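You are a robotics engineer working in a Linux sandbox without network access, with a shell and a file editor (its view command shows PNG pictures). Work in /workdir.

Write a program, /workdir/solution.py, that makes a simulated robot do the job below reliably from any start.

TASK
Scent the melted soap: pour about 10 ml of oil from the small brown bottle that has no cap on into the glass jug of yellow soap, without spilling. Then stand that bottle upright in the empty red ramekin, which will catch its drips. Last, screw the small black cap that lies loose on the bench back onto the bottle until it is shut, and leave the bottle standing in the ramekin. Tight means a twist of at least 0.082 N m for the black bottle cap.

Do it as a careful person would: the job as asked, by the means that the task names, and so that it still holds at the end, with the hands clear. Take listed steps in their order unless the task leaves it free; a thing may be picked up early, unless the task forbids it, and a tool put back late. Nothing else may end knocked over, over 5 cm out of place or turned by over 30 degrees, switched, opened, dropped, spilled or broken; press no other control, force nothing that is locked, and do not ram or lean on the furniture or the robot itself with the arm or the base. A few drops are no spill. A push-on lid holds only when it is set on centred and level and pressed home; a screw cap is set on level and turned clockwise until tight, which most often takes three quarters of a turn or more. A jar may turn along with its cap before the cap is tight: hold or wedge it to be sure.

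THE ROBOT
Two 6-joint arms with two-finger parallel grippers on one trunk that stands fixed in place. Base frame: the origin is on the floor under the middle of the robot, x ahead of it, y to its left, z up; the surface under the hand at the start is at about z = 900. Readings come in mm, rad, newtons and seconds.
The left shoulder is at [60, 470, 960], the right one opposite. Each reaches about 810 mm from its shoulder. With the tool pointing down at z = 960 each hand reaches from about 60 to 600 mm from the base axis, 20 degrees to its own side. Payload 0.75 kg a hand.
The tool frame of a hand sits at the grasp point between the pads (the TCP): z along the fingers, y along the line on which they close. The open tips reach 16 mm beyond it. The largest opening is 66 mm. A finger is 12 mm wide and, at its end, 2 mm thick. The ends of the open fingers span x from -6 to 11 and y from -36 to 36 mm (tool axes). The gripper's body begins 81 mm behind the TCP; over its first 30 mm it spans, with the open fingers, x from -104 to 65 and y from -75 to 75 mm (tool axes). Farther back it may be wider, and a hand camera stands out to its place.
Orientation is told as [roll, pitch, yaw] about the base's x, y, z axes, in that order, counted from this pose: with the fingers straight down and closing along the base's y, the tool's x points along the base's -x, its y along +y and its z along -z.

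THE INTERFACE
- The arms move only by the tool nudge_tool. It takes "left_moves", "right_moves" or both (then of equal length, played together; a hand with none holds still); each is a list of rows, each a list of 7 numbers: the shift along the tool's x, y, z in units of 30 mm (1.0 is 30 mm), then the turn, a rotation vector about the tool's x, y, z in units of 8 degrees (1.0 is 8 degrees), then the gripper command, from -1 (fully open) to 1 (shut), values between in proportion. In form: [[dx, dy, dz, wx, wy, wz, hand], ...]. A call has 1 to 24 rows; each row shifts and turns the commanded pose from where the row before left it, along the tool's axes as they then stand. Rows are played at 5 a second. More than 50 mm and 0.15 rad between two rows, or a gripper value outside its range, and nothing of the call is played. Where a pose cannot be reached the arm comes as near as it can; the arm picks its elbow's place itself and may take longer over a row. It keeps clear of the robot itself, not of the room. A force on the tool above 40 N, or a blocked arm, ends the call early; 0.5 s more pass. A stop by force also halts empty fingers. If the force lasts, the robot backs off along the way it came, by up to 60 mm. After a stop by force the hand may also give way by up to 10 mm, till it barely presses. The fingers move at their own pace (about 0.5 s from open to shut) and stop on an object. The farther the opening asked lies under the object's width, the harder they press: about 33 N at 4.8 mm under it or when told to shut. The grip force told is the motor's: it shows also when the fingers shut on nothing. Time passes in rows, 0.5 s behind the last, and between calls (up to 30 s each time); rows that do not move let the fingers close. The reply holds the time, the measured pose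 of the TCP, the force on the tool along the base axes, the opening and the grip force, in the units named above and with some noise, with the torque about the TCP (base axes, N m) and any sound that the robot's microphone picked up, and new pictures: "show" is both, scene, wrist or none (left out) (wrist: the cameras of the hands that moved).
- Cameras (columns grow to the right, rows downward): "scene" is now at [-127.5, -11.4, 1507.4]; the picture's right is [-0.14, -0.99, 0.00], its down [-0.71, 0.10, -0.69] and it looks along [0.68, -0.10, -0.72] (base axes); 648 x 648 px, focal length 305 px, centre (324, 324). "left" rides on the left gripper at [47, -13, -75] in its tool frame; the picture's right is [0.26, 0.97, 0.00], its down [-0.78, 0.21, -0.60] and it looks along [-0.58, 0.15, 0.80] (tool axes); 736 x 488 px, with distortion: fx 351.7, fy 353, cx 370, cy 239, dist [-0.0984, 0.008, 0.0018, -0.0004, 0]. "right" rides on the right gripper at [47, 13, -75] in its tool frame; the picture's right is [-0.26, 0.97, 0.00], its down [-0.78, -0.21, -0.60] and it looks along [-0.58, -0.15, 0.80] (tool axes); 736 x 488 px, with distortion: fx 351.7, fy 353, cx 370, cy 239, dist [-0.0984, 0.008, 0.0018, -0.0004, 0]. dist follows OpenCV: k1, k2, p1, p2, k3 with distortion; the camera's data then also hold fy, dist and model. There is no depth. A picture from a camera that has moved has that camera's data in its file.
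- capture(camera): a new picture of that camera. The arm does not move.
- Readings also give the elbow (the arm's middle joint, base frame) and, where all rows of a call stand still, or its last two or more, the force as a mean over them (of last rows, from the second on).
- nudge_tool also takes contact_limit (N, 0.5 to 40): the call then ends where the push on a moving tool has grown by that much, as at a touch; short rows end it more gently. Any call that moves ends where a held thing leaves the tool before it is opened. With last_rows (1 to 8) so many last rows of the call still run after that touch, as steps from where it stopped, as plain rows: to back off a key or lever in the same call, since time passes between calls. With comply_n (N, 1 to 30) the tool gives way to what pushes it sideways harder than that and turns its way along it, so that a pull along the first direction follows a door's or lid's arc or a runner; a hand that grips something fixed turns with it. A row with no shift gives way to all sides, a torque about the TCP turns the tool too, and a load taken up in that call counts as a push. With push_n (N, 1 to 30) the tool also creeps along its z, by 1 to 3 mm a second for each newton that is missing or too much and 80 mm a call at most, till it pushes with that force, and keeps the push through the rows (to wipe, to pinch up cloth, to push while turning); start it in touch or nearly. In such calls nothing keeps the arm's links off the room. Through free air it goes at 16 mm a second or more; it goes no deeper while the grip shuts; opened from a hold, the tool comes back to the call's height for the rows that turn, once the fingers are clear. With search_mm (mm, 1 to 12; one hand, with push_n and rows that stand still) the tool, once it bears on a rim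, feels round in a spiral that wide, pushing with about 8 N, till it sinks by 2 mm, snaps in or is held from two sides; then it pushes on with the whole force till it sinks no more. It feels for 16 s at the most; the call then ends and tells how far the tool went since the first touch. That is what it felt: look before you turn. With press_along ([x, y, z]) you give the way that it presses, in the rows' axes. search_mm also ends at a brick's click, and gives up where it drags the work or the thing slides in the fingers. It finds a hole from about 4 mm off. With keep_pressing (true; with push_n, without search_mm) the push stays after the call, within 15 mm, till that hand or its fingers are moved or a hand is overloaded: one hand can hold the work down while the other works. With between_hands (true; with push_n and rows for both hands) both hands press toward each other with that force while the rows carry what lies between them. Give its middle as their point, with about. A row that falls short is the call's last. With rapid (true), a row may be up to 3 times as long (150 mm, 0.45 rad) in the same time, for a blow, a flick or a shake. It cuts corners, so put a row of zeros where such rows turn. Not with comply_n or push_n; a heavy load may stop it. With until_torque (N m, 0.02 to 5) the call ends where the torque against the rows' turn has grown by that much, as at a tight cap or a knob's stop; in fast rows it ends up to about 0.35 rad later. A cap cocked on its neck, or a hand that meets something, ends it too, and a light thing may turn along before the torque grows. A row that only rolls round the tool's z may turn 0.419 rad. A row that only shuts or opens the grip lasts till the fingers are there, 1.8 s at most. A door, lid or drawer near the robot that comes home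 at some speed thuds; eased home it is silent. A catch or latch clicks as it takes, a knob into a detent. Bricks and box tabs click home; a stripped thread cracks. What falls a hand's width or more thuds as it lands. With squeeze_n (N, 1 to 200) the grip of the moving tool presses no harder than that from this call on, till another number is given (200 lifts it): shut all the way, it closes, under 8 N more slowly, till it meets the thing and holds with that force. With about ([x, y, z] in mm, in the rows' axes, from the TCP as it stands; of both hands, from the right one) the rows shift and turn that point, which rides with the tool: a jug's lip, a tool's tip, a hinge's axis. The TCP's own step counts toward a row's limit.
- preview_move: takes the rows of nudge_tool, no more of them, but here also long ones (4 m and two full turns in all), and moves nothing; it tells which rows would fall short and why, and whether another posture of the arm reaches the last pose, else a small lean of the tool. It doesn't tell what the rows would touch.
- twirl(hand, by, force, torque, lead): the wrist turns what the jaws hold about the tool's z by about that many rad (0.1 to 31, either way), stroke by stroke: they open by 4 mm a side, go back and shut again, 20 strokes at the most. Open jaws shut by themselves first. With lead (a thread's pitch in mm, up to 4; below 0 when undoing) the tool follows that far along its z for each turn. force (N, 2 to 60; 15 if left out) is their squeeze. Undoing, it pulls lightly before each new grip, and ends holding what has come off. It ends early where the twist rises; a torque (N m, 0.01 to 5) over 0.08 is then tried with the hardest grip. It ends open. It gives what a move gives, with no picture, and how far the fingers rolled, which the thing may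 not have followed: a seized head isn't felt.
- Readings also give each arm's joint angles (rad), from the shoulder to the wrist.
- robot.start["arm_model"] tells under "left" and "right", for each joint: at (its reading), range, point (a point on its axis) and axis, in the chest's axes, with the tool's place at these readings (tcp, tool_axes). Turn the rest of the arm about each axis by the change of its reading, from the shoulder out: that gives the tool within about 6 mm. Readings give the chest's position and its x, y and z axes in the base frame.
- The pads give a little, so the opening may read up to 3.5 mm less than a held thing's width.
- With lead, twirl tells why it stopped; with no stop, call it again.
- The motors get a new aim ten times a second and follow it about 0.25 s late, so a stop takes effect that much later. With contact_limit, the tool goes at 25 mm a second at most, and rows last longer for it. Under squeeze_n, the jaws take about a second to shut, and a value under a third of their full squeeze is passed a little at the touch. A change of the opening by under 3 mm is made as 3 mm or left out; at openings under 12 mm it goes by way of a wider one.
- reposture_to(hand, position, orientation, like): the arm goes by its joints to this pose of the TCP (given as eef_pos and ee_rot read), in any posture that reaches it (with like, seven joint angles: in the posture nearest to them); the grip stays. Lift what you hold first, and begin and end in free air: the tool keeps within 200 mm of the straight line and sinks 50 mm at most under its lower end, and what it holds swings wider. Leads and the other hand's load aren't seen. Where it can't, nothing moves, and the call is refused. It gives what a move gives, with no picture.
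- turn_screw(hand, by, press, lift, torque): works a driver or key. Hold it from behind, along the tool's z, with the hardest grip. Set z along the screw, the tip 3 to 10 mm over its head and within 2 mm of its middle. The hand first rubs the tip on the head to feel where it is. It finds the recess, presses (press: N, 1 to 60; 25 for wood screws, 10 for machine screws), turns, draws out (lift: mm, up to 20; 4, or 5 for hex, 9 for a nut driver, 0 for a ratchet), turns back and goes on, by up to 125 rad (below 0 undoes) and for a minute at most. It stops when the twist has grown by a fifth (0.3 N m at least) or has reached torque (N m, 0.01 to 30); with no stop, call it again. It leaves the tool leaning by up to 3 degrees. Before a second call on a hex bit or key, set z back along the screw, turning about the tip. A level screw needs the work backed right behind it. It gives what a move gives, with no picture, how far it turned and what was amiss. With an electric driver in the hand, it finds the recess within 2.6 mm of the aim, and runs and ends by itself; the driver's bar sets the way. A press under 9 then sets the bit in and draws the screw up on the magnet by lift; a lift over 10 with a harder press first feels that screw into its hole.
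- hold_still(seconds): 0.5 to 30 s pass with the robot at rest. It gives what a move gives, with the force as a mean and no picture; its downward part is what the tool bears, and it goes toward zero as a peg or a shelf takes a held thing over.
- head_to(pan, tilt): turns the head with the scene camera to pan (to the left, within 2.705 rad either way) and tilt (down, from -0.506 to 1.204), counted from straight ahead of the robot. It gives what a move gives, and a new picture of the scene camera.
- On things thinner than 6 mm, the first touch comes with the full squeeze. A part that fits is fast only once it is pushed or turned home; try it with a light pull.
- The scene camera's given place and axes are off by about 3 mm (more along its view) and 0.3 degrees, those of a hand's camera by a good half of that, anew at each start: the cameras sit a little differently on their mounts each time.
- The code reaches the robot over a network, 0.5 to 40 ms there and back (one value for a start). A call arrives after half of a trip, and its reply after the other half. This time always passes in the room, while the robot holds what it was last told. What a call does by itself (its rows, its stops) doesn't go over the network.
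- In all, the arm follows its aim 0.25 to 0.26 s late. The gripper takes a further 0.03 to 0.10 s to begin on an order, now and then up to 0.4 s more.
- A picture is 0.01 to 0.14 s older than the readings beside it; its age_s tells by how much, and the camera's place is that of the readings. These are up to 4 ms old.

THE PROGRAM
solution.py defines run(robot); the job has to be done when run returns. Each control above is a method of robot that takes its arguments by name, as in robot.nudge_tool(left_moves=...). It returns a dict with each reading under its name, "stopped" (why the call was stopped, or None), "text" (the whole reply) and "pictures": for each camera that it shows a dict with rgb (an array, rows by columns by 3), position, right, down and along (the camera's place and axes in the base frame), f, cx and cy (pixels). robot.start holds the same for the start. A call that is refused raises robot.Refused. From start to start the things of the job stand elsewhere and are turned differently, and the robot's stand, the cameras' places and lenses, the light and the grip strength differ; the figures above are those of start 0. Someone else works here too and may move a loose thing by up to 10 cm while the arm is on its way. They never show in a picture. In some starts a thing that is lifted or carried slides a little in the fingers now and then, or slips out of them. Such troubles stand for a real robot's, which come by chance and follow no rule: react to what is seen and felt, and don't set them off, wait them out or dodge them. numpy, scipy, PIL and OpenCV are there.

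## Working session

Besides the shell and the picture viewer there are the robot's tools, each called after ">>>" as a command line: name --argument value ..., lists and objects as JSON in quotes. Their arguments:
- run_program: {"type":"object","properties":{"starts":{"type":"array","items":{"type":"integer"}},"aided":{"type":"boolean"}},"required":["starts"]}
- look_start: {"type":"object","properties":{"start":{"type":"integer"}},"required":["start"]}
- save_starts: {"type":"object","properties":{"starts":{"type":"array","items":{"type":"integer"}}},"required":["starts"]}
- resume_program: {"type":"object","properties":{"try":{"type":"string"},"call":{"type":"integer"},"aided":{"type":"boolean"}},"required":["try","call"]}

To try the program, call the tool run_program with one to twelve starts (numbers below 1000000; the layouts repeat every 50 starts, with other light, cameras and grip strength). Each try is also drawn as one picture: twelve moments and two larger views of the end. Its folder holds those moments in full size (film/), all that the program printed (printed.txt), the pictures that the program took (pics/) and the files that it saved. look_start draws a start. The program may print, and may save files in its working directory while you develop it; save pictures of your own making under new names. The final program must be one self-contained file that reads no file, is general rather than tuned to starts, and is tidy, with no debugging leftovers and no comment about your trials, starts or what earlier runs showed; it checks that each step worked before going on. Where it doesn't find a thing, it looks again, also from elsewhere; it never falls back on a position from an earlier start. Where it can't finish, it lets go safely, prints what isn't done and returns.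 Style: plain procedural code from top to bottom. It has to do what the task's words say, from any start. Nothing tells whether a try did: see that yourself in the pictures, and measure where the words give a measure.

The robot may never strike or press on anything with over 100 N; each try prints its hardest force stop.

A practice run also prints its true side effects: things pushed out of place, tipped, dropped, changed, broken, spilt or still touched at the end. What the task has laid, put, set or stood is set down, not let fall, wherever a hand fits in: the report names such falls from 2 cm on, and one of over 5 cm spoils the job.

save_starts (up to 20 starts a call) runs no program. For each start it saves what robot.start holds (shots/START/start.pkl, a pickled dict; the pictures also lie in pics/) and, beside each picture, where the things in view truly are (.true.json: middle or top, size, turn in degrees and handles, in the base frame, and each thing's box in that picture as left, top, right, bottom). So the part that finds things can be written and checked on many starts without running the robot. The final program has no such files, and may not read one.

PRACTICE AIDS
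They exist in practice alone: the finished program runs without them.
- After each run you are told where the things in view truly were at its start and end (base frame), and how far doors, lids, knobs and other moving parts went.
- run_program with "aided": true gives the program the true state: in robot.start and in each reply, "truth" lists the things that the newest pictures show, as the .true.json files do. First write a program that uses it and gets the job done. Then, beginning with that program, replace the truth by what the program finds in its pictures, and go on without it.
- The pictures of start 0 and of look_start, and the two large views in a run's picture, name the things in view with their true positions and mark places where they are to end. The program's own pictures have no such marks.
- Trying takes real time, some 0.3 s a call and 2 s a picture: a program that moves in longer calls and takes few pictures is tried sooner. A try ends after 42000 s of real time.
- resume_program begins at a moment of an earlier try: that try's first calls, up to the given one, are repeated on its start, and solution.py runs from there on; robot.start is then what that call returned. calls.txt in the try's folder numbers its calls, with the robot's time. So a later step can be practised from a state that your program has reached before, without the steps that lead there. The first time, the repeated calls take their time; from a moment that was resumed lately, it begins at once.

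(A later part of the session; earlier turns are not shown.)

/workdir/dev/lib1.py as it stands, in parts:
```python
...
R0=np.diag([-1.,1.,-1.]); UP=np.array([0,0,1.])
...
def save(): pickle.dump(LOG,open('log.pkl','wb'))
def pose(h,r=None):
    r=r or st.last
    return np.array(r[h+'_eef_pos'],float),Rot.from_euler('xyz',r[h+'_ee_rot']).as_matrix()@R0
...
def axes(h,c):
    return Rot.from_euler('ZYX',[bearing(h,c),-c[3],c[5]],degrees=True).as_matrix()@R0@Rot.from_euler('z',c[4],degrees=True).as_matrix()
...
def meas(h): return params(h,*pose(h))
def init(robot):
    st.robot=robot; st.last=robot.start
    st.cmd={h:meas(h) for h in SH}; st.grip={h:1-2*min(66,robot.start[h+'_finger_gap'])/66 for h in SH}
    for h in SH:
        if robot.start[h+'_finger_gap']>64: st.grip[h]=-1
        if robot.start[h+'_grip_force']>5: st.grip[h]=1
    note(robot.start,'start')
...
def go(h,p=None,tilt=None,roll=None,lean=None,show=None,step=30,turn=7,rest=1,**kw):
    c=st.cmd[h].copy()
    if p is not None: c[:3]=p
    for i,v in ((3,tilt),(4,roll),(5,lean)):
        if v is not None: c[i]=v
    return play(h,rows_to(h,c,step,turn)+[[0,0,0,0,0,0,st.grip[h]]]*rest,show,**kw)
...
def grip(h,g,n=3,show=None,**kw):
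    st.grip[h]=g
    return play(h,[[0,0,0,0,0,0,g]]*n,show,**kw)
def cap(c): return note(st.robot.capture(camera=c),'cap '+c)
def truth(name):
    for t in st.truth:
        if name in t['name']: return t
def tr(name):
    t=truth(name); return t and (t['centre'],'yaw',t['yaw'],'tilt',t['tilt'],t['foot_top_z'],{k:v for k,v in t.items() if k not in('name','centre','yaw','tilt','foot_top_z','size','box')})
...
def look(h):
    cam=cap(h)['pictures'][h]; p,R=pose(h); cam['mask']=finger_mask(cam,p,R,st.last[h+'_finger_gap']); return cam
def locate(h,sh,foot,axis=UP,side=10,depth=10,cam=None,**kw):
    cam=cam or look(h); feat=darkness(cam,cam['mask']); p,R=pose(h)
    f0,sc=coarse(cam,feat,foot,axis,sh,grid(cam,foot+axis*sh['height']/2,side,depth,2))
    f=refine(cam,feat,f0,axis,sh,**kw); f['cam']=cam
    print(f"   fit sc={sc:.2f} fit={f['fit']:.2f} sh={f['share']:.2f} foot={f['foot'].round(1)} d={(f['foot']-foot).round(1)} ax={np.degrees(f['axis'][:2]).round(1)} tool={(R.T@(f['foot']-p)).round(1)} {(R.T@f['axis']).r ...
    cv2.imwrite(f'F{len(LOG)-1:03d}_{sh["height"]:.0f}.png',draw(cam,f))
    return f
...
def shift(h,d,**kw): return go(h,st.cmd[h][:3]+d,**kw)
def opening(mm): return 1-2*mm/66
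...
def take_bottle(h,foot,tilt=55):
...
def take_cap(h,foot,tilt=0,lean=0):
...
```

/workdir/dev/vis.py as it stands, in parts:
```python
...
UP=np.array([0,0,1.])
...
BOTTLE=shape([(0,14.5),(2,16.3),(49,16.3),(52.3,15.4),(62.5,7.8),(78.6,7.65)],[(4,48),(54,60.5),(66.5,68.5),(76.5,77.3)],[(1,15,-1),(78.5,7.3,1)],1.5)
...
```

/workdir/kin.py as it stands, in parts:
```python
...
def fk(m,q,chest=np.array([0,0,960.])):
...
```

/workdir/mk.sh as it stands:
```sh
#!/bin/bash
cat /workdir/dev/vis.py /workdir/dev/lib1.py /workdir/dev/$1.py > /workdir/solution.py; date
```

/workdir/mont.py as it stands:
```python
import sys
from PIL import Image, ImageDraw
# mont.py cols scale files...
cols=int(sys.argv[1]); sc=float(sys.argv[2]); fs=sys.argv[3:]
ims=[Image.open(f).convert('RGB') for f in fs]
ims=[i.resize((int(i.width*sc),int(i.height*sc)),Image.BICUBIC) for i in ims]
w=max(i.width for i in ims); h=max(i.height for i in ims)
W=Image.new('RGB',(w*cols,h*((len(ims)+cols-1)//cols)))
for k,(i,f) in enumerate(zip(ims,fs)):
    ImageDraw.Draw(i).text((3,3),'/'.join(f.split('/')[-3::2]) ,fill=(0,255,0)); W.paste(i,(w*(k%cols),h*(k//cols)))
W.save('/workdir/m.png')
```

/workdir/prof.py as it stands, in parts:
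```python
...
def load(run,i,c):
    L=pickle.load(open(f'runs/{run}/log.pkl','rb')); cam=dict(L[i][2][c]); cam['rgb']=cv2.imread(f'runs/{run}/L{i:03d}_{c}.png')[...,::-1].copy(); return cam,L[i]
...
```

```bash
cd /workdir && cat > dev/e5.py <<'EOF'
def run(robot):
    try: run1(robot)
    finally: save()
def run1(robot):
    init(robot); h='right'
    b=np.array(truth('oil bottle')['centre']); b[2]=900
    delta,off,ax=take_bottle(h,b)
    print('delta',delta)
    shift(h,UP*90,step=15,rest=3); cap('scene'); r=np.array(truth('ramekin')['centre']); r[2]=908
    p,R=pose(h)
    go(h,r+delta-R@off+UP*70,rest=2)
    shift(h,-UP*55,step=12)
    shift(h,-UP*20,step=4); look(h); print(tr('oil bottle'))
    grip(h,opening(43)); 
    shift(h,UP*90,step=10,rest=3); cap('scene'); print(tr('oil bottle'),tr('ramekin'))
    bt=np.array(truth('oil bottle')['centre']); bt[2]=908
    c=np.array([620,-424,900.])
    go(h,bt+UP*150,0,0,0,rest=3)
    f=locate(h,BOTTLE,bt,side=36,depth=24)
    shift(h,f['foot']+f['axis']*115-meas(h)[:3]); f=locate(h,BOTTLE,f['foot'])
    shift(h,UP*30,rest=3)
    take_cap(h,c)
    shift(h,UP*80,rest=3)
    go(h,bt+UP*140,rest=3)
    shift(h,f['foot']+f['axis']*115-meas(h)[:3]); f=locate(h,BOTTLE,f['foot'])
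EOF
./mk.sh e5
```

```text
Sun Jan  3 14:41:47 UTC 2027
```

>>> run_program --starts '[11]' --aided true

```text
start 11: the program ran to its end; ended at 47 s after 43 calls; force stops 0; side effects: lemongrass oil/cap is still touched; picture: runs/008_start11/film.png
truly, at the start (base frame, mm): lemongrass oil bottle middle [477.0, -271.0, 939.0], turned -158.0 degrees; glass measuring jug middle [730.0, -302.0, 954.0], turned 112.0 degrees; ramekin middle [431.0, -142.0, 923.0], turned 162.0 degrees; microwave time dial middle [656.0, 384.0, 1046.0], turned to 0.0 degrees (shut 0.0, open 330.0); microwave door middle [659.0, 615.0, 1041.0], turned to 0.0 degrees (shut 0.0, open 100.0); microwave stop button middle [663.0, 407.0, 946.0], slid to -0.0 (shut 0.0, open 2.0); microwave start button middle [667.0, 363.0, 946.0], slid to -0.0 (shut 0.0, open 2.0)
truly, at the end (base frame, mm): lemongrass oil bottle middle [432.0, -142.0, 947.0], turned -141.0 degrees; glass measuring jug middle [730.0, -302.0, 954.0], turned 112.0 degrees; ramekin middle [431.0, -143.0, 923.0], turned 162.0 degrees; black bottle cap middle [409.0, -156.0, 1042.0], turned -47.0 degrees; microwave time dial middle [656.0, 384.0, 1046.0], turned to 0.0 degrees (shut 0.0, open 330.0); teaspoon middle [731.0, -7.0, 907.0], turned 10.0 degrees; microwave door middle [659.0, 615.0, 1041.0], turned to 0.0 degrees (shut 0.0, open 100.0); small dish middle [803.0, -112.0, 916.0], turned -85.0 degrees; microwave stop button middle [663.0, 407.0, 946.0], slid to -0.0 (shut 0.0, open 2.0); kitchen scale middle [676.0, 148.0, 909.0], turned -85.0 degrees; microwave start button middle [667.0, 363.0, 946.0], slid to -0.0 (shut 0.0, open 2.0)
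truly, parts that move: microwave time dial turns from 0 (shut) to 330 (open) degrees: 0 at the start, 0 to 0 on the way, 0 at the end; microwave door turns from 0 (shut) to 100 (open) degrees: 0 at the start, 0 to 0 on the way, 0 at the end; microwave stop button slides from 0 (shut) to 2 (open) mm: -0 at the start, -0 to -0 on the way, -0 at the end; microwave start button slides from 0 (shut) to 2 (open) mm: -0 at the start, -0 to -0 on the way, -0 at the end; kitchen scale tare button slides from 0 (shut) to 2 (open) mm: -0 at the start, -0 to -0 on the way, -0 at the end
.8  900.6] d=[3.6 2.2 0.6] ax=[-0.4 -1.3] tool=[-4.7  1.4 63.3] [ 0.035 -0.018 -0.999]
([620.0, -425.0, 908.0], 'yaw', -85.0, 'tilt', 0, [900.0, 916.0], {})
#31 t=36.0 r m=[ 623.2 -423.   930.2   -2.7    0.1    0.3] err=[  0.3  -0.8 -22.9  -2.3   0.    0.1] F=[35.8, 2.6, 3.3] T=[-0.09, 0.34, -0.03] gap=49.6 gf=0.1 q5=[0.005, 1.754, 0.0]
   fit sc=0.92 fit=0.80 sh=0.80 foot=[ 622.3 -423.   899.2] d=[-1.3 -1.2 -1.4] ax=[-0.8 -1.2] tool=[-0.5 -0.1 31. ] [ 0.062 -0.014 -0.998]
#33 t=37.0 r m=[ 622.3 -422.9  924.6   -2.7    0.1    0.3] err=[  0.3  -0.6 -23.   -2.3   0.1   0.1] F=[37.5, 3.1, 2.9] T=[-0.13, 0.28, -0.01] gap=49.6 gf=0.1 q5=[0.007, 1.724, 0.0]
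   fit sc=0.85 fit=0.85 sh=0.85 foot=[ 622.1 -423.4  899.2] d=[-0.2 -0.4 -0.1] ax=[-0.5 -1.2] tool=[-0.9 -0.6 25.4] [ 0.058 -0.015 -0.998]
#35 t=38.0 r m=[ 621.2 -423.2  918.4   -2.7    0.2    0.4] err=[ -0.5  -0.4 -23.3  -2.3   0.1   0.2] F=[24.7, 2.8, -0.2] T=[-0.12, 0.09, -0.06] gap=49.6 gf=0.0 q5=[0.007, 1.688, 0.0]
   fit sc=0.79 fit=0.78 sh=0.78 foot=[ 621.6 -423.3  898.9] d=[-0.5  0.1 -0.2] ax=[-0.5 -1.2] tool=[-1.3 -0.3 19.5] [ 0.058 -0.013 -0.998]
#37 t=40.2 r m=[ 621.  -423.   921.9   -2.5    0.1    0.5] err=[ -0.7  -0.2 -19.8  -2.1   0.1   0.3] F=[10.2, 1.3, -2.2] T=[-0.08, 0.23, -0.05] gap=21.8 gf=13.7 q5=[0.009, 1.691, 0.0]
#38 t=41.5 r m=[ 620.2 -423.6  979.6   -0.5    0.     0.5] err=[-1.5 -0.8 -2.1 -0.1  0.   0.3] F=[-15.3, -0.8, -2.1] T=[0.08, -0.29, 0.03] gap=21.8 gf=13.5 q5=[0.009, 1.902, 0.0]
   fit sc=0.86 fit=1.00 sh=0.58 foot=[ 621.9 -421.9  959. ] d=[ 0.5  1.7 -1.2] ax=[-2.9 -1.4] tool=[-2.   1.4 20.6] [ 0.061 -0.011 -0.998]
([617.0, -423.0, 967.0], 'yaw', -85.0, 'tilt', 2, [958.0, 975.0], {})
   ! ['right hand out of reach, approached as far as the arm can: row 1 (row 1: the arm is stretched; short by 28.0 mm and 0.0 rad)']
#40 t=42.3 r m=[ 620.7 -423.4  980.7   -0.3    0.1    0.5] err=[0. 0. 0. 0. 0. 0.] F=[-14.7, -1.9, -2.5] T=[0.13, -0.32, 0.02] gap=21.8 gf=13.6 q5=[0.009, 1.902, 0.0]
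#41 t=46.0 r m=[ 435.  -138.8 1028.5   -2.3    0.3   -0.1] err=[  3.    3.2 -19.5  -2.    0.2  -0.6] F=[22.7, 19.9, 8.0] T=[0.02, 0.1, 0.03] gap=21.8 gf=13.9 q5=[0.0, 1.772, 0.003]
#42 t=47.1 r m=[ 406.3 -152.8 1053.5   -2.5    0.2   -0.3] err=[  3.7   3.1 -18.2  -2.2   0.2  -0.8] F=[20.9, 17.7, 8.3] T=[-0.16, 0.31, 0.03] gap=21.8 gf=13.3 q5=[-0.003, 1.773, 0.003]
   fit sc=0.48 fit=0.49 sh=0.48 foot=[ 407.5 -153.7  965.4] d=[-3.5 -1.4 28.1] ax=[-1.6  0.2] tool=[-4.1 -1.  88. ] [ 0.061  0.016 -0.998]
```

```bash
cd /workdir && cat runs/008_start11/printed.txt | cut -c1-220 | head -80; python mont.py 3 0.75 runs/008_start11/F0{2,3,4}*.png
```

```text
#1 t=0.8 r m=[ 269.2 -374.3 1216.    -0.3   24.5    0. ] err=[ 0.1  0.   0.  -0.1 -0.   0.2] F=[-0.4, 0.4, -1.8] T=[-0.09, -0.04, -0.06] gap=66.0 gf=0.1 q5=[0.0, 2.105, 0.426]
#2 t=3.1 r m=[ 377.1 -318.6 1034.4   45.4    0.1    0.1] err=[-0.6 -0.2  4.4  0.4  0.1  0.1] F=[-0.5, -0.8, 6.7] T=[-0.22, 0.32, 0.01] gap=66.0 gf=0.1 q5=[0.007, 0.508, -0.005]
#3 t=4.4 r m=[ 377.2 -317.9  987.8   45.3    0.2    0.2] err=[-0.5  0.5  2.8  0.3  0.2  0.2] F=[-0.2, 1.3, 7.7] T=[-0.24, 0.31, 0.01] gap=66.0 gf=0.0 q5=[0.017, 0.326, -0.016]
   fit sc=0.99 fit=0.93 sh=0.93 foot=[ 476.9 -269.6  905.9] d=[-0.1  1.4  5.9] ax=[ 0. -0.] tool=[-19.7   0.  136.3] [-0.711  0.004 -0.703]
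#5 t=6.5 r m=[ 425.  -295.4  959.7   54.6   -0.3    0.1] err=[-2.3 -2.1 -1.2 -0.4 -0.3  0.1] F=[-10.0, -4.8, 2.9] T=[-0.14, 0.34, -0.07] gap=66.0 gf=0.1 q5=[-0.035, -0.068, 0.028]
   fit sc=0.98 fit=0.90 sh=0.90 foot=[ 477.2 -274.3  905.8] d=[ 0.3 -4.7 -0.1] ax=[-0.1  0.3] tool=[11.4 -3.6 77. ] [-0.815  0.002 -0.579]
level 0.004332615204870489 0.28160683040895707
#7 t=7.7 r m=[ 450.6 -284.8  950.1   54.6   -0.2   -0.2] err=[-3.5 -0.7 -1.9 -0.4  0.2 -0.2] F=[-10.8, -5.6, 2.6] T=[-0.19, 0.3, 0.06] gap=66.0 gf=0.0 q5=[0.028, -0.096, -0.031]
   fit sc=0.99 fit=0.86 sh=0.86 foot=[ 477.5 -275.   905. ] d=[ 0.4 -0.7 -0.8] ax=[-1.   0.2] tool=[20.3 -2.5 49.4] [-0.806  0.007 -0.591]
#9 t=9.1 r m=[ 474.9 -275.   948.2   55.    -0.4    0.1] err=[-2.7  0.5 -0.7  0.  -0.1  0.1] F=[-12.0, -3.7, 0.6] T=[0.17, -0.31, -0.05] gap=66.0 gf=0.1 q5=[-0.024, -0.096, 0.016]
   fit sc=0.96 fit=0.83 sh=0.83 foot=[ 477.7 -274.6  904.6] d=[ 0.1  0.4 -0.4] ax=[-1.4  0. ] tool=[34.2 -0.7 27.2] [-0.806  0.006 -0.592]
#11 t=10.5 r m=[ 475.1 -275.3  948.1   54.9   -0.2    0.1] err=[-2.5  0.2 -0.8 -0.1  0.1  0.1] F=[-9.6, -3.3, 0.9] T=[0.15, -0.11, -0.08] gap=30.8 gf=22.8 q5=[-0.028, -0.096, 0.023]
   fit sc=0.82 fit=0.90 sh=0.69 foot=[ 477.3 -273.3  904.6] d=[-0.4  1.6  0.1] ax=[-2.1 -0.1] tool=[34.   1.  27.4] [-0.798  0.012 -0.603]
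([476.0, -269.0, 940.0], 'yaw', -157.0, 'tilt', 0, [900.0, 979.0], {})
delta [ 0.6878358  -3.64165947  4.61447705]
#13 t=12.9 r m=[ 476.7 -274.2 1021.1   52.7   -0.3    0.2] err=[ -0.9   1.3 -17.8  -2.3   0.    0.2] F=[1.7, 1.9, -10.2] T=[0.18, -0.27, -0.05] gap=30.8 gf=23.6 q5=[0.019, 0.23, -0.026]
#15 t=14.8 r m=[ 429.1 -150.4 1022.6   54.2   -0.3   -0. ] err=[-1.9 -3.5 -3.6 -0.8  0.1 -0. ] F=[-9.6, -8.2, -2.0] T=[-0.13, 0.0, 0.06] gap=30.8 gf=23.2 q5=[0.005, 0.208, -0.012]
#16 t=16.5 r m=[ 432.2 -148.   975.2   55.1   -0.5    0. ] err=[ 1.2 -1.1  4.   0.1 -0.1  0. ] F=[1.5, -0.6, 6.6] T=[-0.19, 0.35, -0.01] gap=30.8 gf=23.1 q5=[0.003, 0.023, -0.012]
#17 t=18.2 r m=[ 431.9 -146.5  956.4   55.4   -0.3   -0. ] err=[ 0.9  0.4  5.2  0.4  0.  -0. ] F=[-0.4, 0.3, 8.9] T=[-0.3, 0.31, 0.04] gap=30.8 gf=22.8 q5=[0.012, -0.049, -0.017]
([431.0, -141.0, 948.0], 'yaw', -141.0, 'tilt', 1, [908.0, 987.0], {})
#19 t=20.4 r m=[ 432.1 -146.7  956.5   55.4   -0.3   -0. ] err=[ 1.1  0.2  5.3  0.4 -0.  -0. ] F=[0.9, -0.2, 1.7] T=[-0.25, 0.23, -0.01] gap=42.8 gf=0.1 q5=[0.04, -0.049, -0.045]
#20 t=23.4 r m=[ 430.6 -146.9 1022.3   52.8   -0.3   -0.1] err=[ -0.4   0.  -18.9  -2.2   0.   -0.1] F=[1.3, 0.6, -9.8] T=[0.24, -0.2, 0.0] gap=42.8 gf=0.2 q5=[-0.01, 0.248, 0.005]
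([432.0, -142.0, 947.0], 'yaw', -141.0, 'tilt', 0, [908.0, 987.0], {}) ([431.0, -143.0, 923.0], 'yaw', 162.0, 'tilt', 0, [900.0, 946.0], {})
#22 t=26.1 r m=[ 432.  -142.7 1056.8   -0.1   -0.    -0.2] err=[ 0.  -0.7 -1.2 -0.1 -0.  -0.2] F=[-18.2, -17.4, -11.2] T=[0.14, -0.34, 0.05] gap=42.8 gf=0.1 q5=[-0.003, 1.803, -0.002]
   fit sc=0.66 fit=0.15 sh=0.15 foot=[ 399.1 -147.7  924.2] d=[-32.9  -5.7  16.2] ax=[-0.  0.] tool=[ 27.7  18.5 132.5] [ 0.002 -0.004 -1.   ]
#24 t=27.6 r m=[ 402.4 -145.1 1023.6   -2.4    0.    -0.2] err=[  3.3   1.8 -16.8  -2.4   0.   -0.2] F=[18.7, 17.3, 5.3] T=[-0.22, 0.2, 0.03] gap=42.8 gf=0.0 q5=[-0.003, 1.669, 0.002]
   fit sc=0.45 fit=0.44 sh=0.43 foot=[ 411.  -152.2  937.3] d=[11.8 -4.6 13.1] ax=[-2.7 -0.2] tool=[ -4.9 -10.8  86.2] [ 0.079  0.026 -0.997]
#26 t=29.0 r m=[ 400.7 -145.7 1059.4   -1.5    0.    -0.2] err=[  1.6   1.2 -11.   -1.5   0.   -0.2] F=[-6.7, -8.4, -8.8] T=[0.2, -0.25, 0.04] gap=42.8 gf=0.0 q5=[-0.003, 1.773, 0.002]
#27 t=29.9 r m=[ 400.8 -145.3 1059.1   -1.5    0.1   -0.2] err=[  1.7   1.6 -11.3  -1.5   0.1  -0.2] F=[-5.6, -5.9, -8.7] T=[0.18, -0.31, -0.01] gap=49.6 gf=0.1 q5=[-0.003, 1.772, 0.002]
   ! ['right hand out of reach, approached as far as the arm can: row 13 (row 13: the arm is stretched; short by 19.0 mm and 0.035 rad)']
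#28 t=33.1 r m=[ 600.8 -378.5 1013.4   -0.4    0.     0.2] err=[0. 0. 0. 0. 0. 0.] F=[-15.0, -2.3, -4.1] T=[0.15, -0.32, -0.01] gap=49.6 gf=0.0 q5=[0.003, 1.967, 0.0]
#29 t=34.6 r m=[ 620.7 -423.6  964.    -1.5    0.     0.2] err=[  0.7   0.4 -11.   -1.1  -0.   -0.1] F=[0.3, 0.5, -1.6] T=[0.07, 0.09, 0.06] gap=49.6 gf=0.0 q5=[0.005, 1.85, 0.0]
   fit sc=0.93 fit=0.93 sh=0.93 foot=[ 623.6 -421.8  900.6] d=[3.6 2.2 0.6] ax=[-0.4 -1.3] tool=[-4.7  1.4 63.3] [ 0.035 -0.018 -0.999]
([620.0, -425.0, 908.0], 'yaw', -85.0, 'tilt', 0, [900.0, 916.0], {})
#31 t=36.0 r m=[ 623.2 -423.   930.2   -2.7    0.1    0.3] err=[  0.3  -0.8 -22.9  -2.3   0.    0.1] F=[35.8, 2.6, 3.3] T=[-0.09, 0.34, -0.03] gap=49.6 gf=0.1 q5=[0.005, 1.754, 0.0]
   fit sc=0.92 fit=0.80 sh=0.80 foot=[ 622.3 -423.   899.2] d=[-1.3 -1.2 -1.4] ax=[-0.8 -1.2] tool=[-0.5 -0.1 31. ] [ 0.062 -0.014 -0.998]
#33 t=37.0 r m=[ 622.3 -422.9  924.6   -2.7    0.1    0.3] err=[  0.3  -0.6 -23.   -2.3   0.1   0.1] F=[37.5, 3.1, 2.9] T=[-0.13, 0.28, -0.01] gap=49.6 gf=0.1 q5=[0.007, 1.724, 0.0]
   fit sc=0.85 fit=0.85 sh=0.85 foot=[ 622.1 -423.4  899.2] d=[-0.2 -0.4 -0.1] ax=[-0.5 -1.2] tool=[-0.9 -0.6 25.4] [ 0.058 -0.015 -0.998]
#35 t=38.0 r m=[ 621.2 -423.2  918.4   -2.7    0.2    0.4] err=[ -0.5  -0.4 -23.3  -2.3   0.1   0.2] F=[24.7, 2.8, -0.2] T=[-0.12, 0.09, -0.06] gap=49.6 gf=0.0 q5=[0.007, 1.688, 0.0]
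   fit sc=0.79 fit=0.78 sh=0.78 foot=[ 621.6 -423.3  898.9] d=[-0.5  0.1 -0.2] ax=[-0.5 -1.2] tool=[-1.3 -0.3 19.5] [ 0.058 -0.013 -0.998]
#37 t=40.2 r m=[ 621.  -423.   921.9   -2.5    0.1    0.5] err=[ -0.7  -0.2 -19.8  -2.1   0.1   0.3] F=[10.2, 1.3, -2.2] T=[-0.08, 0.23, -0.05] gap=21.8 gf=13.7 q5=[0.009, 1.691, 0.0]
#38 t=41.5 r m=[ 620.2 -423.6  979.6   -0.5    0.     0.5] err=[-1.5 -0.8 -2.1 -0.1  0.   0.3] F=[-15.3, -0.8, -2.1] T=[0.08, -0.29, 0.03] gap=21.8 gf=13.5 q5=[0.009, 1.902, 0.0]
   fit sc=0.86 fit=1.00 sh=0.58 foot=[ 621.9 -421.9  959. ] d=[ 0.5  1.7 -1.2] ax=[-2.9 -1.4] tool=[-2.   1.4 20.6] [ 0.061 -0.011 -0.998]
([617.0, -423.0, 967.0], 'yaw', -85.0, 'tilt', 2, [958.0, 975.0], {})
   ! ['right hand out of reach, approached as far as the arm can: row 1 (row 1: the arm is stretched; short by 28.0 mm and 0.0 rad)']
#40 t=42.3 r m=[ 620.7 -423.4  980.7   -0.3    0.1    0.5] err=[0. 0. 0. 0. 0. 0.] F=[-14.7, -1.9, -2.5] T=[0.13, -0.32, 0.02] gap=21.8 gf=13.6 q5=[0.009, 1.902, 0.0]
#41 t=46.0 r m=[ 435.  -138.8 1028.5   -2.3    0.3   -0.1] err=[  3.    3.2 -19.5  -2.    0.2  -0.6] F=[22.7, 19.9, 8.0] T=[0.02, 0.1, 0.03] gap=21.8 gf=13.9 q5=[0.0, 1.772, 0.003]
#42 t=47.1 r m=[ 406.3 -152.8 1053.5   -2.5    0.2   -0.3] err=[  3.7   3.1 -18.2  -2.2   0.2  -0.8] F=[20.9, 17.7, 8.3] T=[-0.16, 0.31, 0.03] gap=21.8 gf=13.3 q5=[-0.003, 1.773, 0.003]
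   fit sc=0.48 fit=0.49 sh=0.48 foot=[ 407.5 -153.7  965.4] d=[-3.5 -1.4 28.1] ax=[-1.6  0.2] tool=[-4.1 -1.  88. ] [ 0.061  0.016 -0.998]
```

View /workdir/m.png

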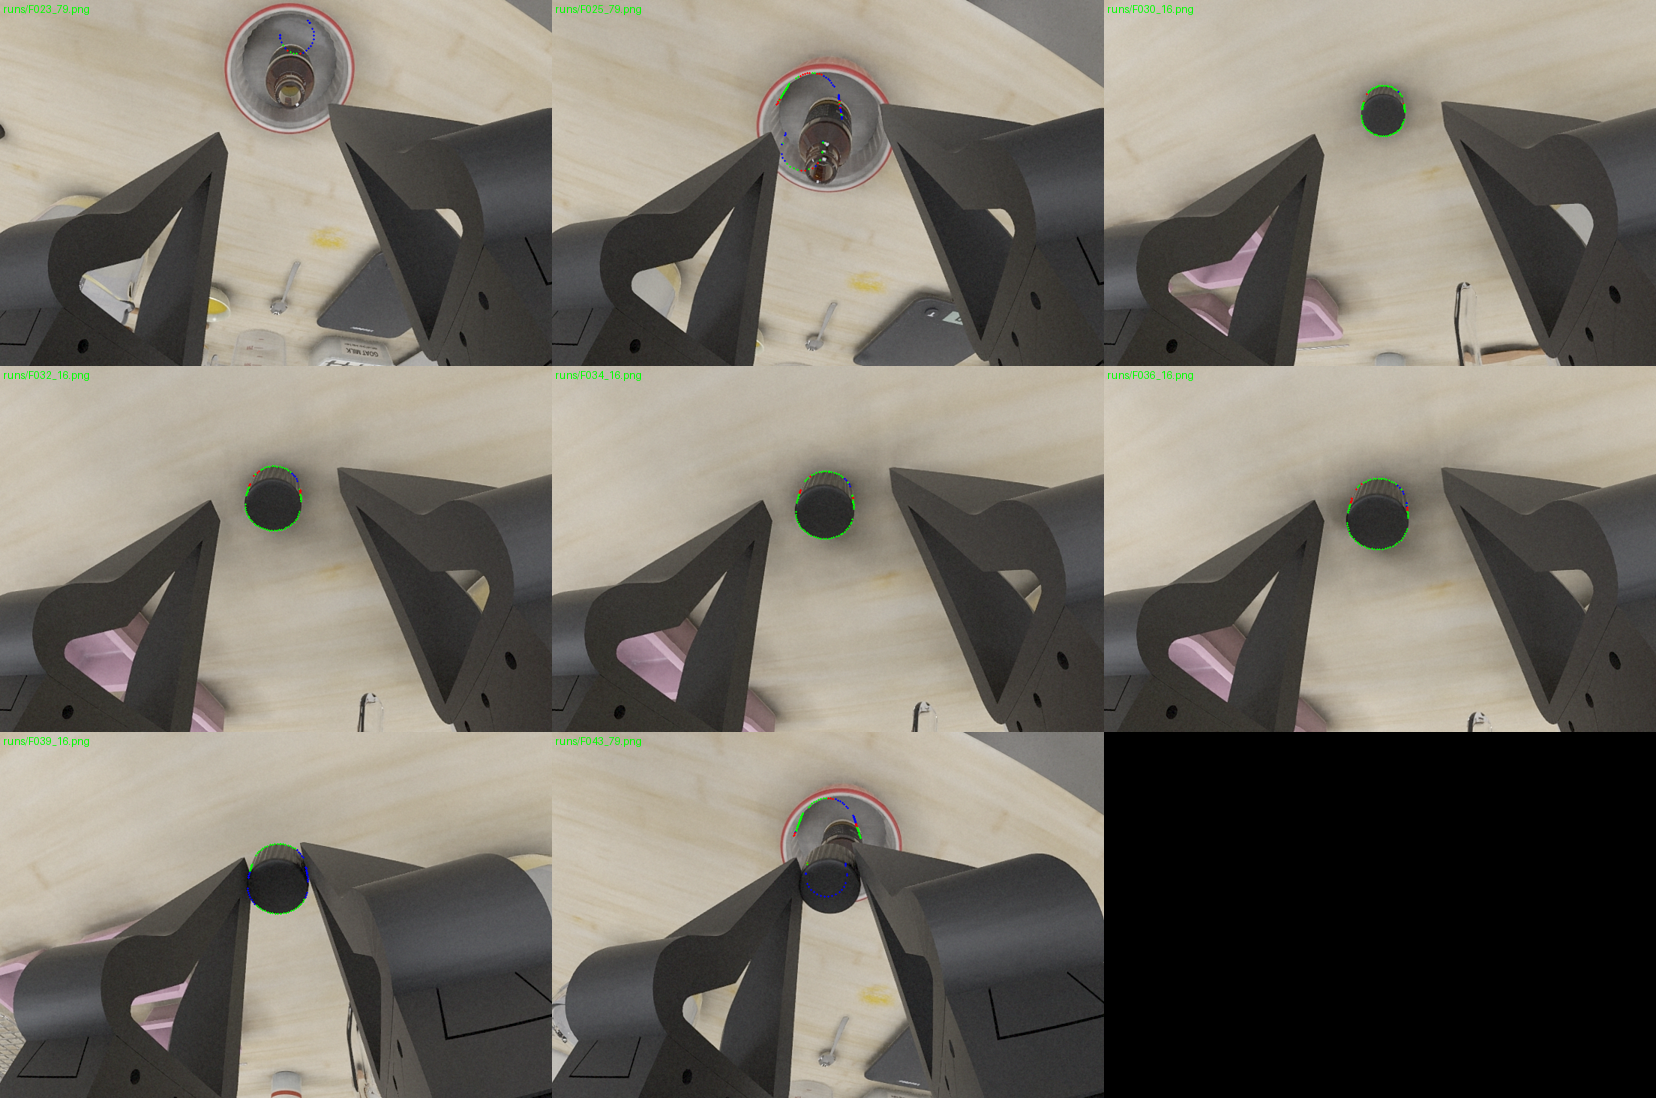

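```bash
cd /workdir && cat > jf.py <<'EOF'
import pickle,numpy as np,sys
from kin import *
exec(open('dev/lib1.py').read().split('def init')[0])
np.set_printoptions(suppress=True,linewidth=200)
for run in sys.argv[1:]:
    L=pickle.load(open(f'runs/{run}/log.pkl','rb')); M=L[0][1]['arm_model']; h='right'; q0=None
    print(run)
    for i,l in enumerate(L):
        r=l[1]
        if h+'_eef_pos' not in r: continue
        q=np.array(r[h+'_joint angles']);p,R,J=fk(M[h],q)
        pm=np.array(r[h+'_eef_pos']);Rm=Rot.from_euler('xyz',r[h+'_ee_rot']).as_matrix()@R0
        c=l[3][h]
        if isinstance(c,tuple): pc,Rc=c
        else: pc,Rc=c[:3],axes(h,c)
        e=np.r_[pc-pm,Rot.from_matrix(Rc@Rm.T).as_rotvec()]
        k=[0,1,3,4,5,6]
        dq=np.linalg.lstsq(J[:,k],e,rcond=None)[0]
        F=np.r_[r[h+'_force'],np.array(r[h+'_wrist_torque'])*1000]
        tau=J[:,k].T@F/1000
        if q0 is not None: print(i,'q',q[k].round(2),'mv',((q-q0)[k]*1000).round(0),'lag',(dq*1000).round(0),'tau',tau.round(2))
        q0=q
EOF
python jf.py 008_start11 006_start0 | cut -c1-200; python -c "
import pickle
L=pickle.load(open('runs/008_start11/log.pkl','rb')); print(L[0][1]['arm_model']['right'])"
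```

```text
008_start11
1 q [ 0.43 -0.29  1.33  0.    2.1   0.43] mv [-1.  0.  0.  0.  0.  0.] lag [ 2. -1.  1. -3. -1.  1.] tau [ 0.06  0.36  0.47 -0.02  0.04  0.06]
2 q [ 0.44 -0.46  2.3   0.01  0.51 -0.  ] mv [   15.  -171.   970.     7. -1597.  -431.] lag [ 2.  9.  5. -8. -8.  7.] tau [-0.17 -2.03 -2.33 -0.11 -0.46 -0.05]
3 q [ 0.44 -0.39  2.42  0.02  0.33 -0.02] mv [   0.   66.  115.   10. -182.  -11.] lag [  1.   7.   2. -17.  -4.  15.] tau [ 0.45 -2.32 -2.89  0.01 -0.76 -0.07]
5 q [ 0.44 -0.16  2.42 -0.04 -0.07  0.03] mv [   2.  229.    4.  -52. -394.   44.] lag [  3.   7.  -7.  37.  -6. -32.] tau [-0.08 -0.8   2.61  0.06  1.18  0.06]
7 q [ 0.44 -0.05  2.34  0.03 -0.1  -0.03] mv [ -2. 110. -81.  63. -28. -59.] lag [ -4.   6. -10. -46.  -2.  42.] tau [-0.13 -0.65  3.14 -0.06  1.34 -0.07]
9 q [ 0.44  0.03  2.25 -0.02 -0.1   0.02] mv [ -5.  80. -87. -52.   0.  47.] lag [ -3.   5.  -9.  21.   5. -19.] tau [ 0.75 -0.48  3.27  0.01  0.97  0.05]
11 q [ 0.44  0.03  2.25 -0.03 -0.1   0.02] mv [ 0.  0.  0. -4.  0.  7.] lag [ -2.   4.  -8.  20.   1. -22.] tau [ 0.42 -0.46  2.61  0.1   0.84  0.12]
13 q [ 0.44 -0.1   2.1   0.02  0.23 -0.03] mv [  -2. -131. -155.   47.  326.  -49.] lag [ -2. -31.  -8. -18.  -1.  19.] tau [0.41 4.52 3.52 0.1  1.02 0.07]
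15 q [ 0.71 -0.02  2.01  0.    0.21 -0.01] mv [276.  81. -84. -14. -22.  14.] lag [  3.   4. -10.   2.  -8.  -3.] tau [ 0.09  0.28  3.98 -0.11  1.89 -0.11]
16 q [ 0.71  0.06  2.09  0.    0.02 -0.01] mv [   2.   89.   80.   -2. -185.    0.] lag [  3.   7.   5.  -7. -10.  10.] tau [-0.72 -2.85 -2.55  0.07 -0.78  0.08]
17 q [ 0.72  0.1   2.12  0.01 -0.05 -0.02] mv [  2.  38.  27.   9. -72.  -5.] lag [  0.   8.   6. -23.  -7.  22.] tau [ 0.28 -3.95 -3.12 -0.05 -1.02 -0.04]
19 q [ 0.72  0.1   2.12  0.04 -0.05 -0.04] mv [  0.   0.   0.  28.   0. -28.] lag [  1.   8.   6. -13.  -7.  13.] tau [-0.38 -0.5  -0.51 -0.02 -0.01 -0.03]
20 q [ 0.72 -0.01  1.98 -0.01  0.25  0.  ] mv [   1. -112. -138.  -50.  297.   50.] lag [ -2. -30. -10.  11.   3. -12.] tau [-0.2   4.6   3.63  0.03  1.08  0.04]
22 q [ 0.72  0.53  0.81 -0.    1.8  -0.  ] mv [    6.   543. -1175.     7.  1555.    -7.] lag [-1.  2. -7.  4.  3. -0.] tau [-0.46  2.78  6.23 -0.3   4.67 -0.05]
24 q [ 0.76  0.44  1.08 -0.    1.67  0.  ] mv [  38.  -98.  272.    0. -134.    4.] lag [  1. -47.  18.   3. -13.  -1.] tau [-0.13 -0.58 -5.91 -0.1  -4.74 -0.03]
26 q [ 0.76  0.44  0.96 -0.    1.77  0.  ] mv [   2.   -1. -118.    0.  104.    0.] lag [ -1. -24.   1.   4.  -3.  -2.] tau [-0.64  2.76  3.81 -0.3   1.76 -0.04]
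27 q [ 0.76  0.44  0.96 -0.    1.77  0.  ] mv [ 0.  0.  1.  0. -1.  0.] lag [ -2. -26.   3.   4.  -3.  -2.] tau [-0.2   2.94  3.38 -0.16  1.23  0.01]
28 q [0.17 0.9  0.28 0.   1.97 0.  ] mv [-597.  466. -682.    6.  195.   -2.] lag [ -86.  306. -594.   -4.  281.   -2.] tau [0.11 1.1  2.1  0.12 2.69 0.01]
29 q [0.08 0.94 0.38 0.   1.85 0.  ] mv [ -84.   40.   96.    2. -117.    0.] lag [ -1. -29.  19.   1.  -9.  -0.] tau [ 0.33  0.99  0.5   0.18  0.01 -0.06]
31 q [0.08 0.94 0.5  0.   1.75 0.  ] mv [  0.  -2. 119.   0. -96.   0.] lag [  2. -55.  29.  -1. -13.  -1.] tau [-0.26 -2.59 -6.31 -0.13 -6.79  0.03]
33 q [0.08 0.93 0.54 0.01 1.72 0.  ] mv [  0. -12.  43.   2. -30.   0.] lag [  2. -56.  30.  -1. -14.  -1.] tau [-0.05 -2.69 -6.88 -0.1  -7.19  0.02]
35 q [0.08 0.91 0.59 0.01 1.69 0.  ] mv [ -2. -18.  53.   0. -36.   0.] lag [  2. -49.  14.  -3.  -5.  -2.] tau [ 0.37 -0.81 -4.28  0.04 -4.86  0.07]
37 q [0.08 0.9  0.59 0.01 1.69 0.  ] mv [ 0. -5. -2.  2.  3.  0.] lag [  2. -43.  15.  -5.  -9.  -1.] tau [ 0.2   1.09 -0.94  0.03 -1.83  0.05]
38 q [0.08 0.96 0.29 0.01 1.9  0.  ] mv [   0.   52. -297.    0.  211.    0.] lag [   3.   60. -127.   -5.   65.    1.] tau [ 0.29  0.59  1.91  0.15  2.76 -0.03]
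40 q [0.08 0.96 0.29 0.01 1.9  0.  ] mv [ 0.  0. -5.  0.  0.  0.] lag [    3.   971. -2211.    -2.  1242.    12.] tau [-0.36  0.77  1.91 -0.03  2.63 -0.02]
41 q [0.72 0.57 0.84 0.   1.77 0.  ] mv [ 644. -385.  553.   -9. -130.    3.] lag [ -5. -44.   9.  11.   0.  -6.] tau [-0.03 -1.88 -6.84  0.06 -5.9  -0.03]
42 q [ 0.74  0.44  0.97 -0.    1.77  0.  ] mv [  20. -128.  128.   -3.    1.    0.] lag [ -5. -44.   8.  14.  -2.  -6.] tau [-0.48 -1.01 -6.22 -0.13 -5.05 -0.04]
006_start0
1 q [ 0.91  0.27  1.45 -0.01  0.57 -0.  ] mv [  911.   604.  -137.    -9. -1329.     2.] lag [  6.  -1.  -7.   3. -12.   7.] tau [-0.07  0.63  4.57 -0.09  2.92 -0.05]
2 q [ 0.91  0.32  1.6  -0.01  0.36 -0.  ] mv [   1.   52.  145.    0. -212.    0.] lag [  2.   5.   3.   7. -11.   3.] tau [-0.64 -2.61 -2.22 -0.02 -0.63  0.06]
3 q [ 0.91  0.33  1.6  -0.01  0.35  0.  ] mv [ 4.  7.  2. -7. -7.  8.] lag [  3.   2.   2.  12. -11.  -2.] tau [-0.56 -2.8  -1.34  0.01 -0.1   0.07]
5 q [ 0.91  0.39  1.67 -0.01  0.22 -0.  ] mv [  -4.   60.   73.    4. -138.   -7.] lag [  4.   5.   3.   8. -10.   4.] tau [-0.46 -2.68 -2.39  0.04 -0.72  0.07]
6 q [ 0.91  0.39  1.67 -0.03  0.2   0.02] mv [  2.   8.   2. -18. -11.  19.] lag [  6.   2.   1.  26.  -5. -16.] tau [-1.51 -2.72 -2.39 -0.04 -0.7   0.07]
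7 q [ 0.92  0.39  1.67 -0.04  0.2   0.04] mv [  5.   0.   0. -16.   0.  20.] lag [  3.  -0.  -1.  55.  -1. -50.] tau [-0.48 -2.32 -1.72  0.05 -0.65  0.07]
9 q [ 0.92  0.39  1.67 -0.04  0.21  0.04] mv [ 2.  0.  2.  6.  2. -2.] lag [  2.  -1.  -1.  33.  -3. -30.] tau [-0.01 -2.09 -1.44 -0.09 -0.73 -0.08]
10 q [ 0.92  0.3   1.37 -0.02  0.65  0.01] mv [  -2.  -94. -306.   14.  448.  -21.] lag [ -5. -45.  -8.  23.   1. -14.] tau [ 0.35  4.8   3.35  0.03  0.83 -0.04]
11 q [ 0.92  0.3   1.36 -0.02  0.66  0.01] mv [ 2.  0. -5.  1.  6.  0.] lag [ -6. -45.  -2.  23.  -6. -15.] tau [-0.08  4.22  2.11 -0.06  0.26 -0.04]
12 q [ 0.64  0.63  1.03 -0.03  0.29  0.02] mv [-281.  330. -337.   -3. -367.    3.] lag [ -5.   2. -22.  30. -10. -22.] tau [-0.65  0.26  4.01  0.08  2.54  0.11]
13 q [ 0.65  0.66  1.05 -0.02  0.23  0.54] mv [ 12.  26.  21.   3. -66. 521.] lag [  1.  -7.   5.  22.  -6. -12.] tau [-1.02 -2.29 -1.5  -0.02 -0.42  0.05]
14 q [ 0.66  0.66  1.06 -0.02  0.19  0.87] mv [  7.   7.  12.   7. -33. 333.] lag [ 5.  3.  5. 20. -4. -5.] tau [ 0.28 -4.01 -3.29 -0.04 -1.15 -0.05]
15 q [ 0.66  0.68  1.06 -0.03  0.18  1.15] mv [  9.  19.   4. -17. -12. 283.] lag [  0.  -2.   1.  35.  -4. -22.] tau [-0.7  -2.99 -0.09 -0.04  0.51 -0.01]
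16 q [ 0.66  0.69  1.06 -0.03  0.18  1.32] mv [  0.   7.  -7.   0.   1. 171.] lag [  4.  -1.  -1.  33.  -7. -19.] tau [-0.46 -0.54  3.45 -0.17  1.74 -0.15]
18 q [ 0.67  0.69  1.05 -0.03  0.19  1.41] mv [ 2.  4. -4.  5.  5. 87.] lag [  2.  -4.  -7.  38.  -2. -28.] tau [-0.12  0.34  4.08 -0.03  1.96 -0.03]
20 q [ 0.67  0.69  1.05 -0.04  0.19  1.48] mv [  1.   0.  -3. -12.   4.  68.] lag [  0.  -3. -12.  47.   3. -39.] tau [-1.13  0.5   4.48 -0.02  2.11  0.03]
22 q [ 0.67  0.7   1.04 -0.01  0.2   1.51] mv [  0.   3. -11.  28.  12.  28.] lag [  0.  -5.  -7.  19.  -5. -12.] tau [-1.    0.06  4.05  0.01  2.3   0.06]
24 q [ 0.67  0.7   1.03 -0.04  0.21  1.58] mv [  0.   2.  -7. -28.   2.  72.] lag [  0.  -7.  -4.  49.  -5. -37.] tau [-0.94 -0.58  3.58 -0.1   1.82 -0.06]
26 q [ 0.67  0.7   1.03 -0.01  0.21  1.6 ] mv [ 0.  2. -5. 31.  5. 19.] lag [ 0. -6. -7. 11. -4.  4.] tau [ 0.58 -0.14  2.96 -0.08  1.82 -0.12]
28 q [ 0.67  0.7   1.02 -0.01  0.22  1.65] mv [ 0.  0. -5.  0.  5. 52.] lag [ 0. -4. -9. 13. -3.  2.] tau [-0.21  0.52  4.37 -0.11  2.16 -0.09]
30 q [ 0.67  0.7   1.01 -0.    0.22  1.7 ] mv [  0.   3. -12.   6.   6.  51.] lag [ 0. -5. -7.  9. -3.  4.] tau [ 1.    0.33  4.25 -0.01  2.12 -0.07]
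32 q [0.67 0.7  1.   0.   0.23 1.75] mv [ 0.  0. -5.  6.  5. 47.] lag [-0. -7. -4. -1. -3. 10.] tau [-0.86  0.81  4.76 -0.01  2.35  0.04]
34 q [0.67 0.7  1.   0.   0.23 1.8 ] mv [ 0.  2. -7. -1.  5. 52.] lag [-1. -5. -8.  4. -1.  8.] tau [ 1.    0.79  4.54 -0.06  2.24 -0.12]
36 q [ 0.67  0.7   0.99 -0.01  0.24  1.87] mv [  0.   0.  -6. -11.   9.  67.] lag [-0. -5. -8.  7. -4.  1.] tau [-0.25  0.35  4.25  0.09  2.24  0.09]
38 q [ 0.67  0.7   0.99 -0.01  0.24  1.92] mv [ 0.  0.  0. -3.  0. 50.] lag [ -2.  -4. -13.  15.  -0.  -2.] tau [-0.12  0.47  3.96 -0.01  2.37 -0.01]
40 q [ 0.67  0.71  0.98 -0.    0.25  1.96] mv [  0.   4. -14.   9.   9.  42.] lag [-2. -6. -5. -1. -6. 15.] tau [ 0.43  0.27  4.28 -0.12  2.22 -0.15]
42 q [ 0.67  0.71  0.97 -0.02  0.25  2.03] mv [  0.   0.  -7. -18.   3.  73.] lag [ -3.  -5.  -6.  25.  -4. -13.] tau [-0.26  0.49  4.39  0.1   2.26  0.1 ]
44 q [ 0.67  0.71  0.97 -0.01  0.26  2.08] mv [-1.  0.  0. 11.  2. 42.] lag [ -2.  -4. -11.   9.  -0.   2.] tau [ 0.27  0.69  4.23  0.03  2.19 -0.  ]
46 q [ 0.66  0.71  0.97 -0.    0.26  2.12] mv [-2.  1. -3.  7.  5. 44.] lag [ -3.  -2. -15.  10.   0.   4.] tau [ 1.03  0.69  4.33 -0.02  2.26 -0.09]
48 q [ 0.67  0.71  1.02 -0.01  0.22  1.58] mv [   2.   -1.   49.   -6.  -45. -539.] lag [  3. -16.   6.  16. -10. -17.] tau [ 0.05 -1.61 -2.56 -0.05 -1.01 -0.05]
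50 q [0.68 0.7  1.04 0.   0.18 1.05] mv [  17.   -9.   29.   12.  -35. -526.] lag [-20. -26.  22.   1.  -2. -14.] tau [ 3.55 -2.21 -5.37  0.15 -2.45 -0.  ]
51 q [ 0.65  0.68  1.01 -0.    0.28  0.01] mv [  -31.   -18.   -34.    -6.   103. -1042.] lag [-19. -55.   2.   1.  -1. -11.] tau [3.79 5.17 2.17 0.44 0.37 0.13]
{'at': [0.42883, -0.28798, 0.0, 1.33081, -0.00052, 2.10434, 0.42586], 'range': [[-3.05433, 3.05433], [-1.81514, 1.22173], [0.0, 0.0], [0.03491, 3.10669], [-3.05433, 3.05433], [-1.8326, 2.19911], [-3.05433, 3.05433]], 'point': [[60.0, -470.0, -48.0], [60.0, -470.0, 0.0], [60.0, -470.0, 0.0], [34.4, -481.7, 304.6], [191.6, -409.8, 405.3], [270.1, -373.9, 455.7], [269.6, -374.2, 350.9]], 'axis': [[0.0, 0.0, 1.0], [-0.4158, 0.9095, 0.0], [0.0, 0.0, 0.0], [-0.4158, 0.9095, 0.0], [0.7857, 0.3592, 0.5037], [-0.4155, 0.9096, -0.0004], [-0.005, -0.0028, -1.0]], 'slides': [False, False, False, False, False, False, False], 'tcp': [269.2, -374.5, 255.9], 'tool_axes': [[-1.0, -0.0018, 0.0042], [-0.0019, 1.0, -0.0028], [-0.0042, -0.0028, -1.0]]}
```

```bash
cd /workdir && cat zoom.py; R=runs/008_start11; python zoom.py 3 3 0.7 $R/L023_right.png:290,0,490,200 $R/L025_right.png:260,65,460,265 $R/L043_right.png:290,60,490,260 $R/L018_right.png:170,0,570,400
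```

```text
import sys,numpy as np
from PIL import Image, ImageDraw
# zoom.py cols scale gamma file:x0,y0,x1,y1 ...
cols=int(sys.argv[1]); sc=float(sys.argv[2]); g=float(sys.argv[3]); ims=[]
for a in sys.argv[4:]:
    f,b=a.split(':'); b=[int(x) for x in b.split(',')]
    i=Image.open(f).convert('RGB').crop(b)
    i=Image.fromarray((255*(np.asarray(i)/255.)**g).astype(np.uint8)).resize((int(i.width*sc),int(i.height*sc)),Image.BICUBIC)
    ImageDraw.Draw(i).text((3,3),'/'.join(f.split('/')[-3::2]) ,fill=(0,255,0)); ims.append(i)
w=max(i.width for i in ims); h=max(i.height for i in ims)
W=Image.new('RGB',(w*cols,h*((len(ims)+cols-1)//cols)))
for k,i in enumerate(ims): W.paste(i,(w*(k%cols),h*(k//cols)))
W.save('/workdir/m.png')
```

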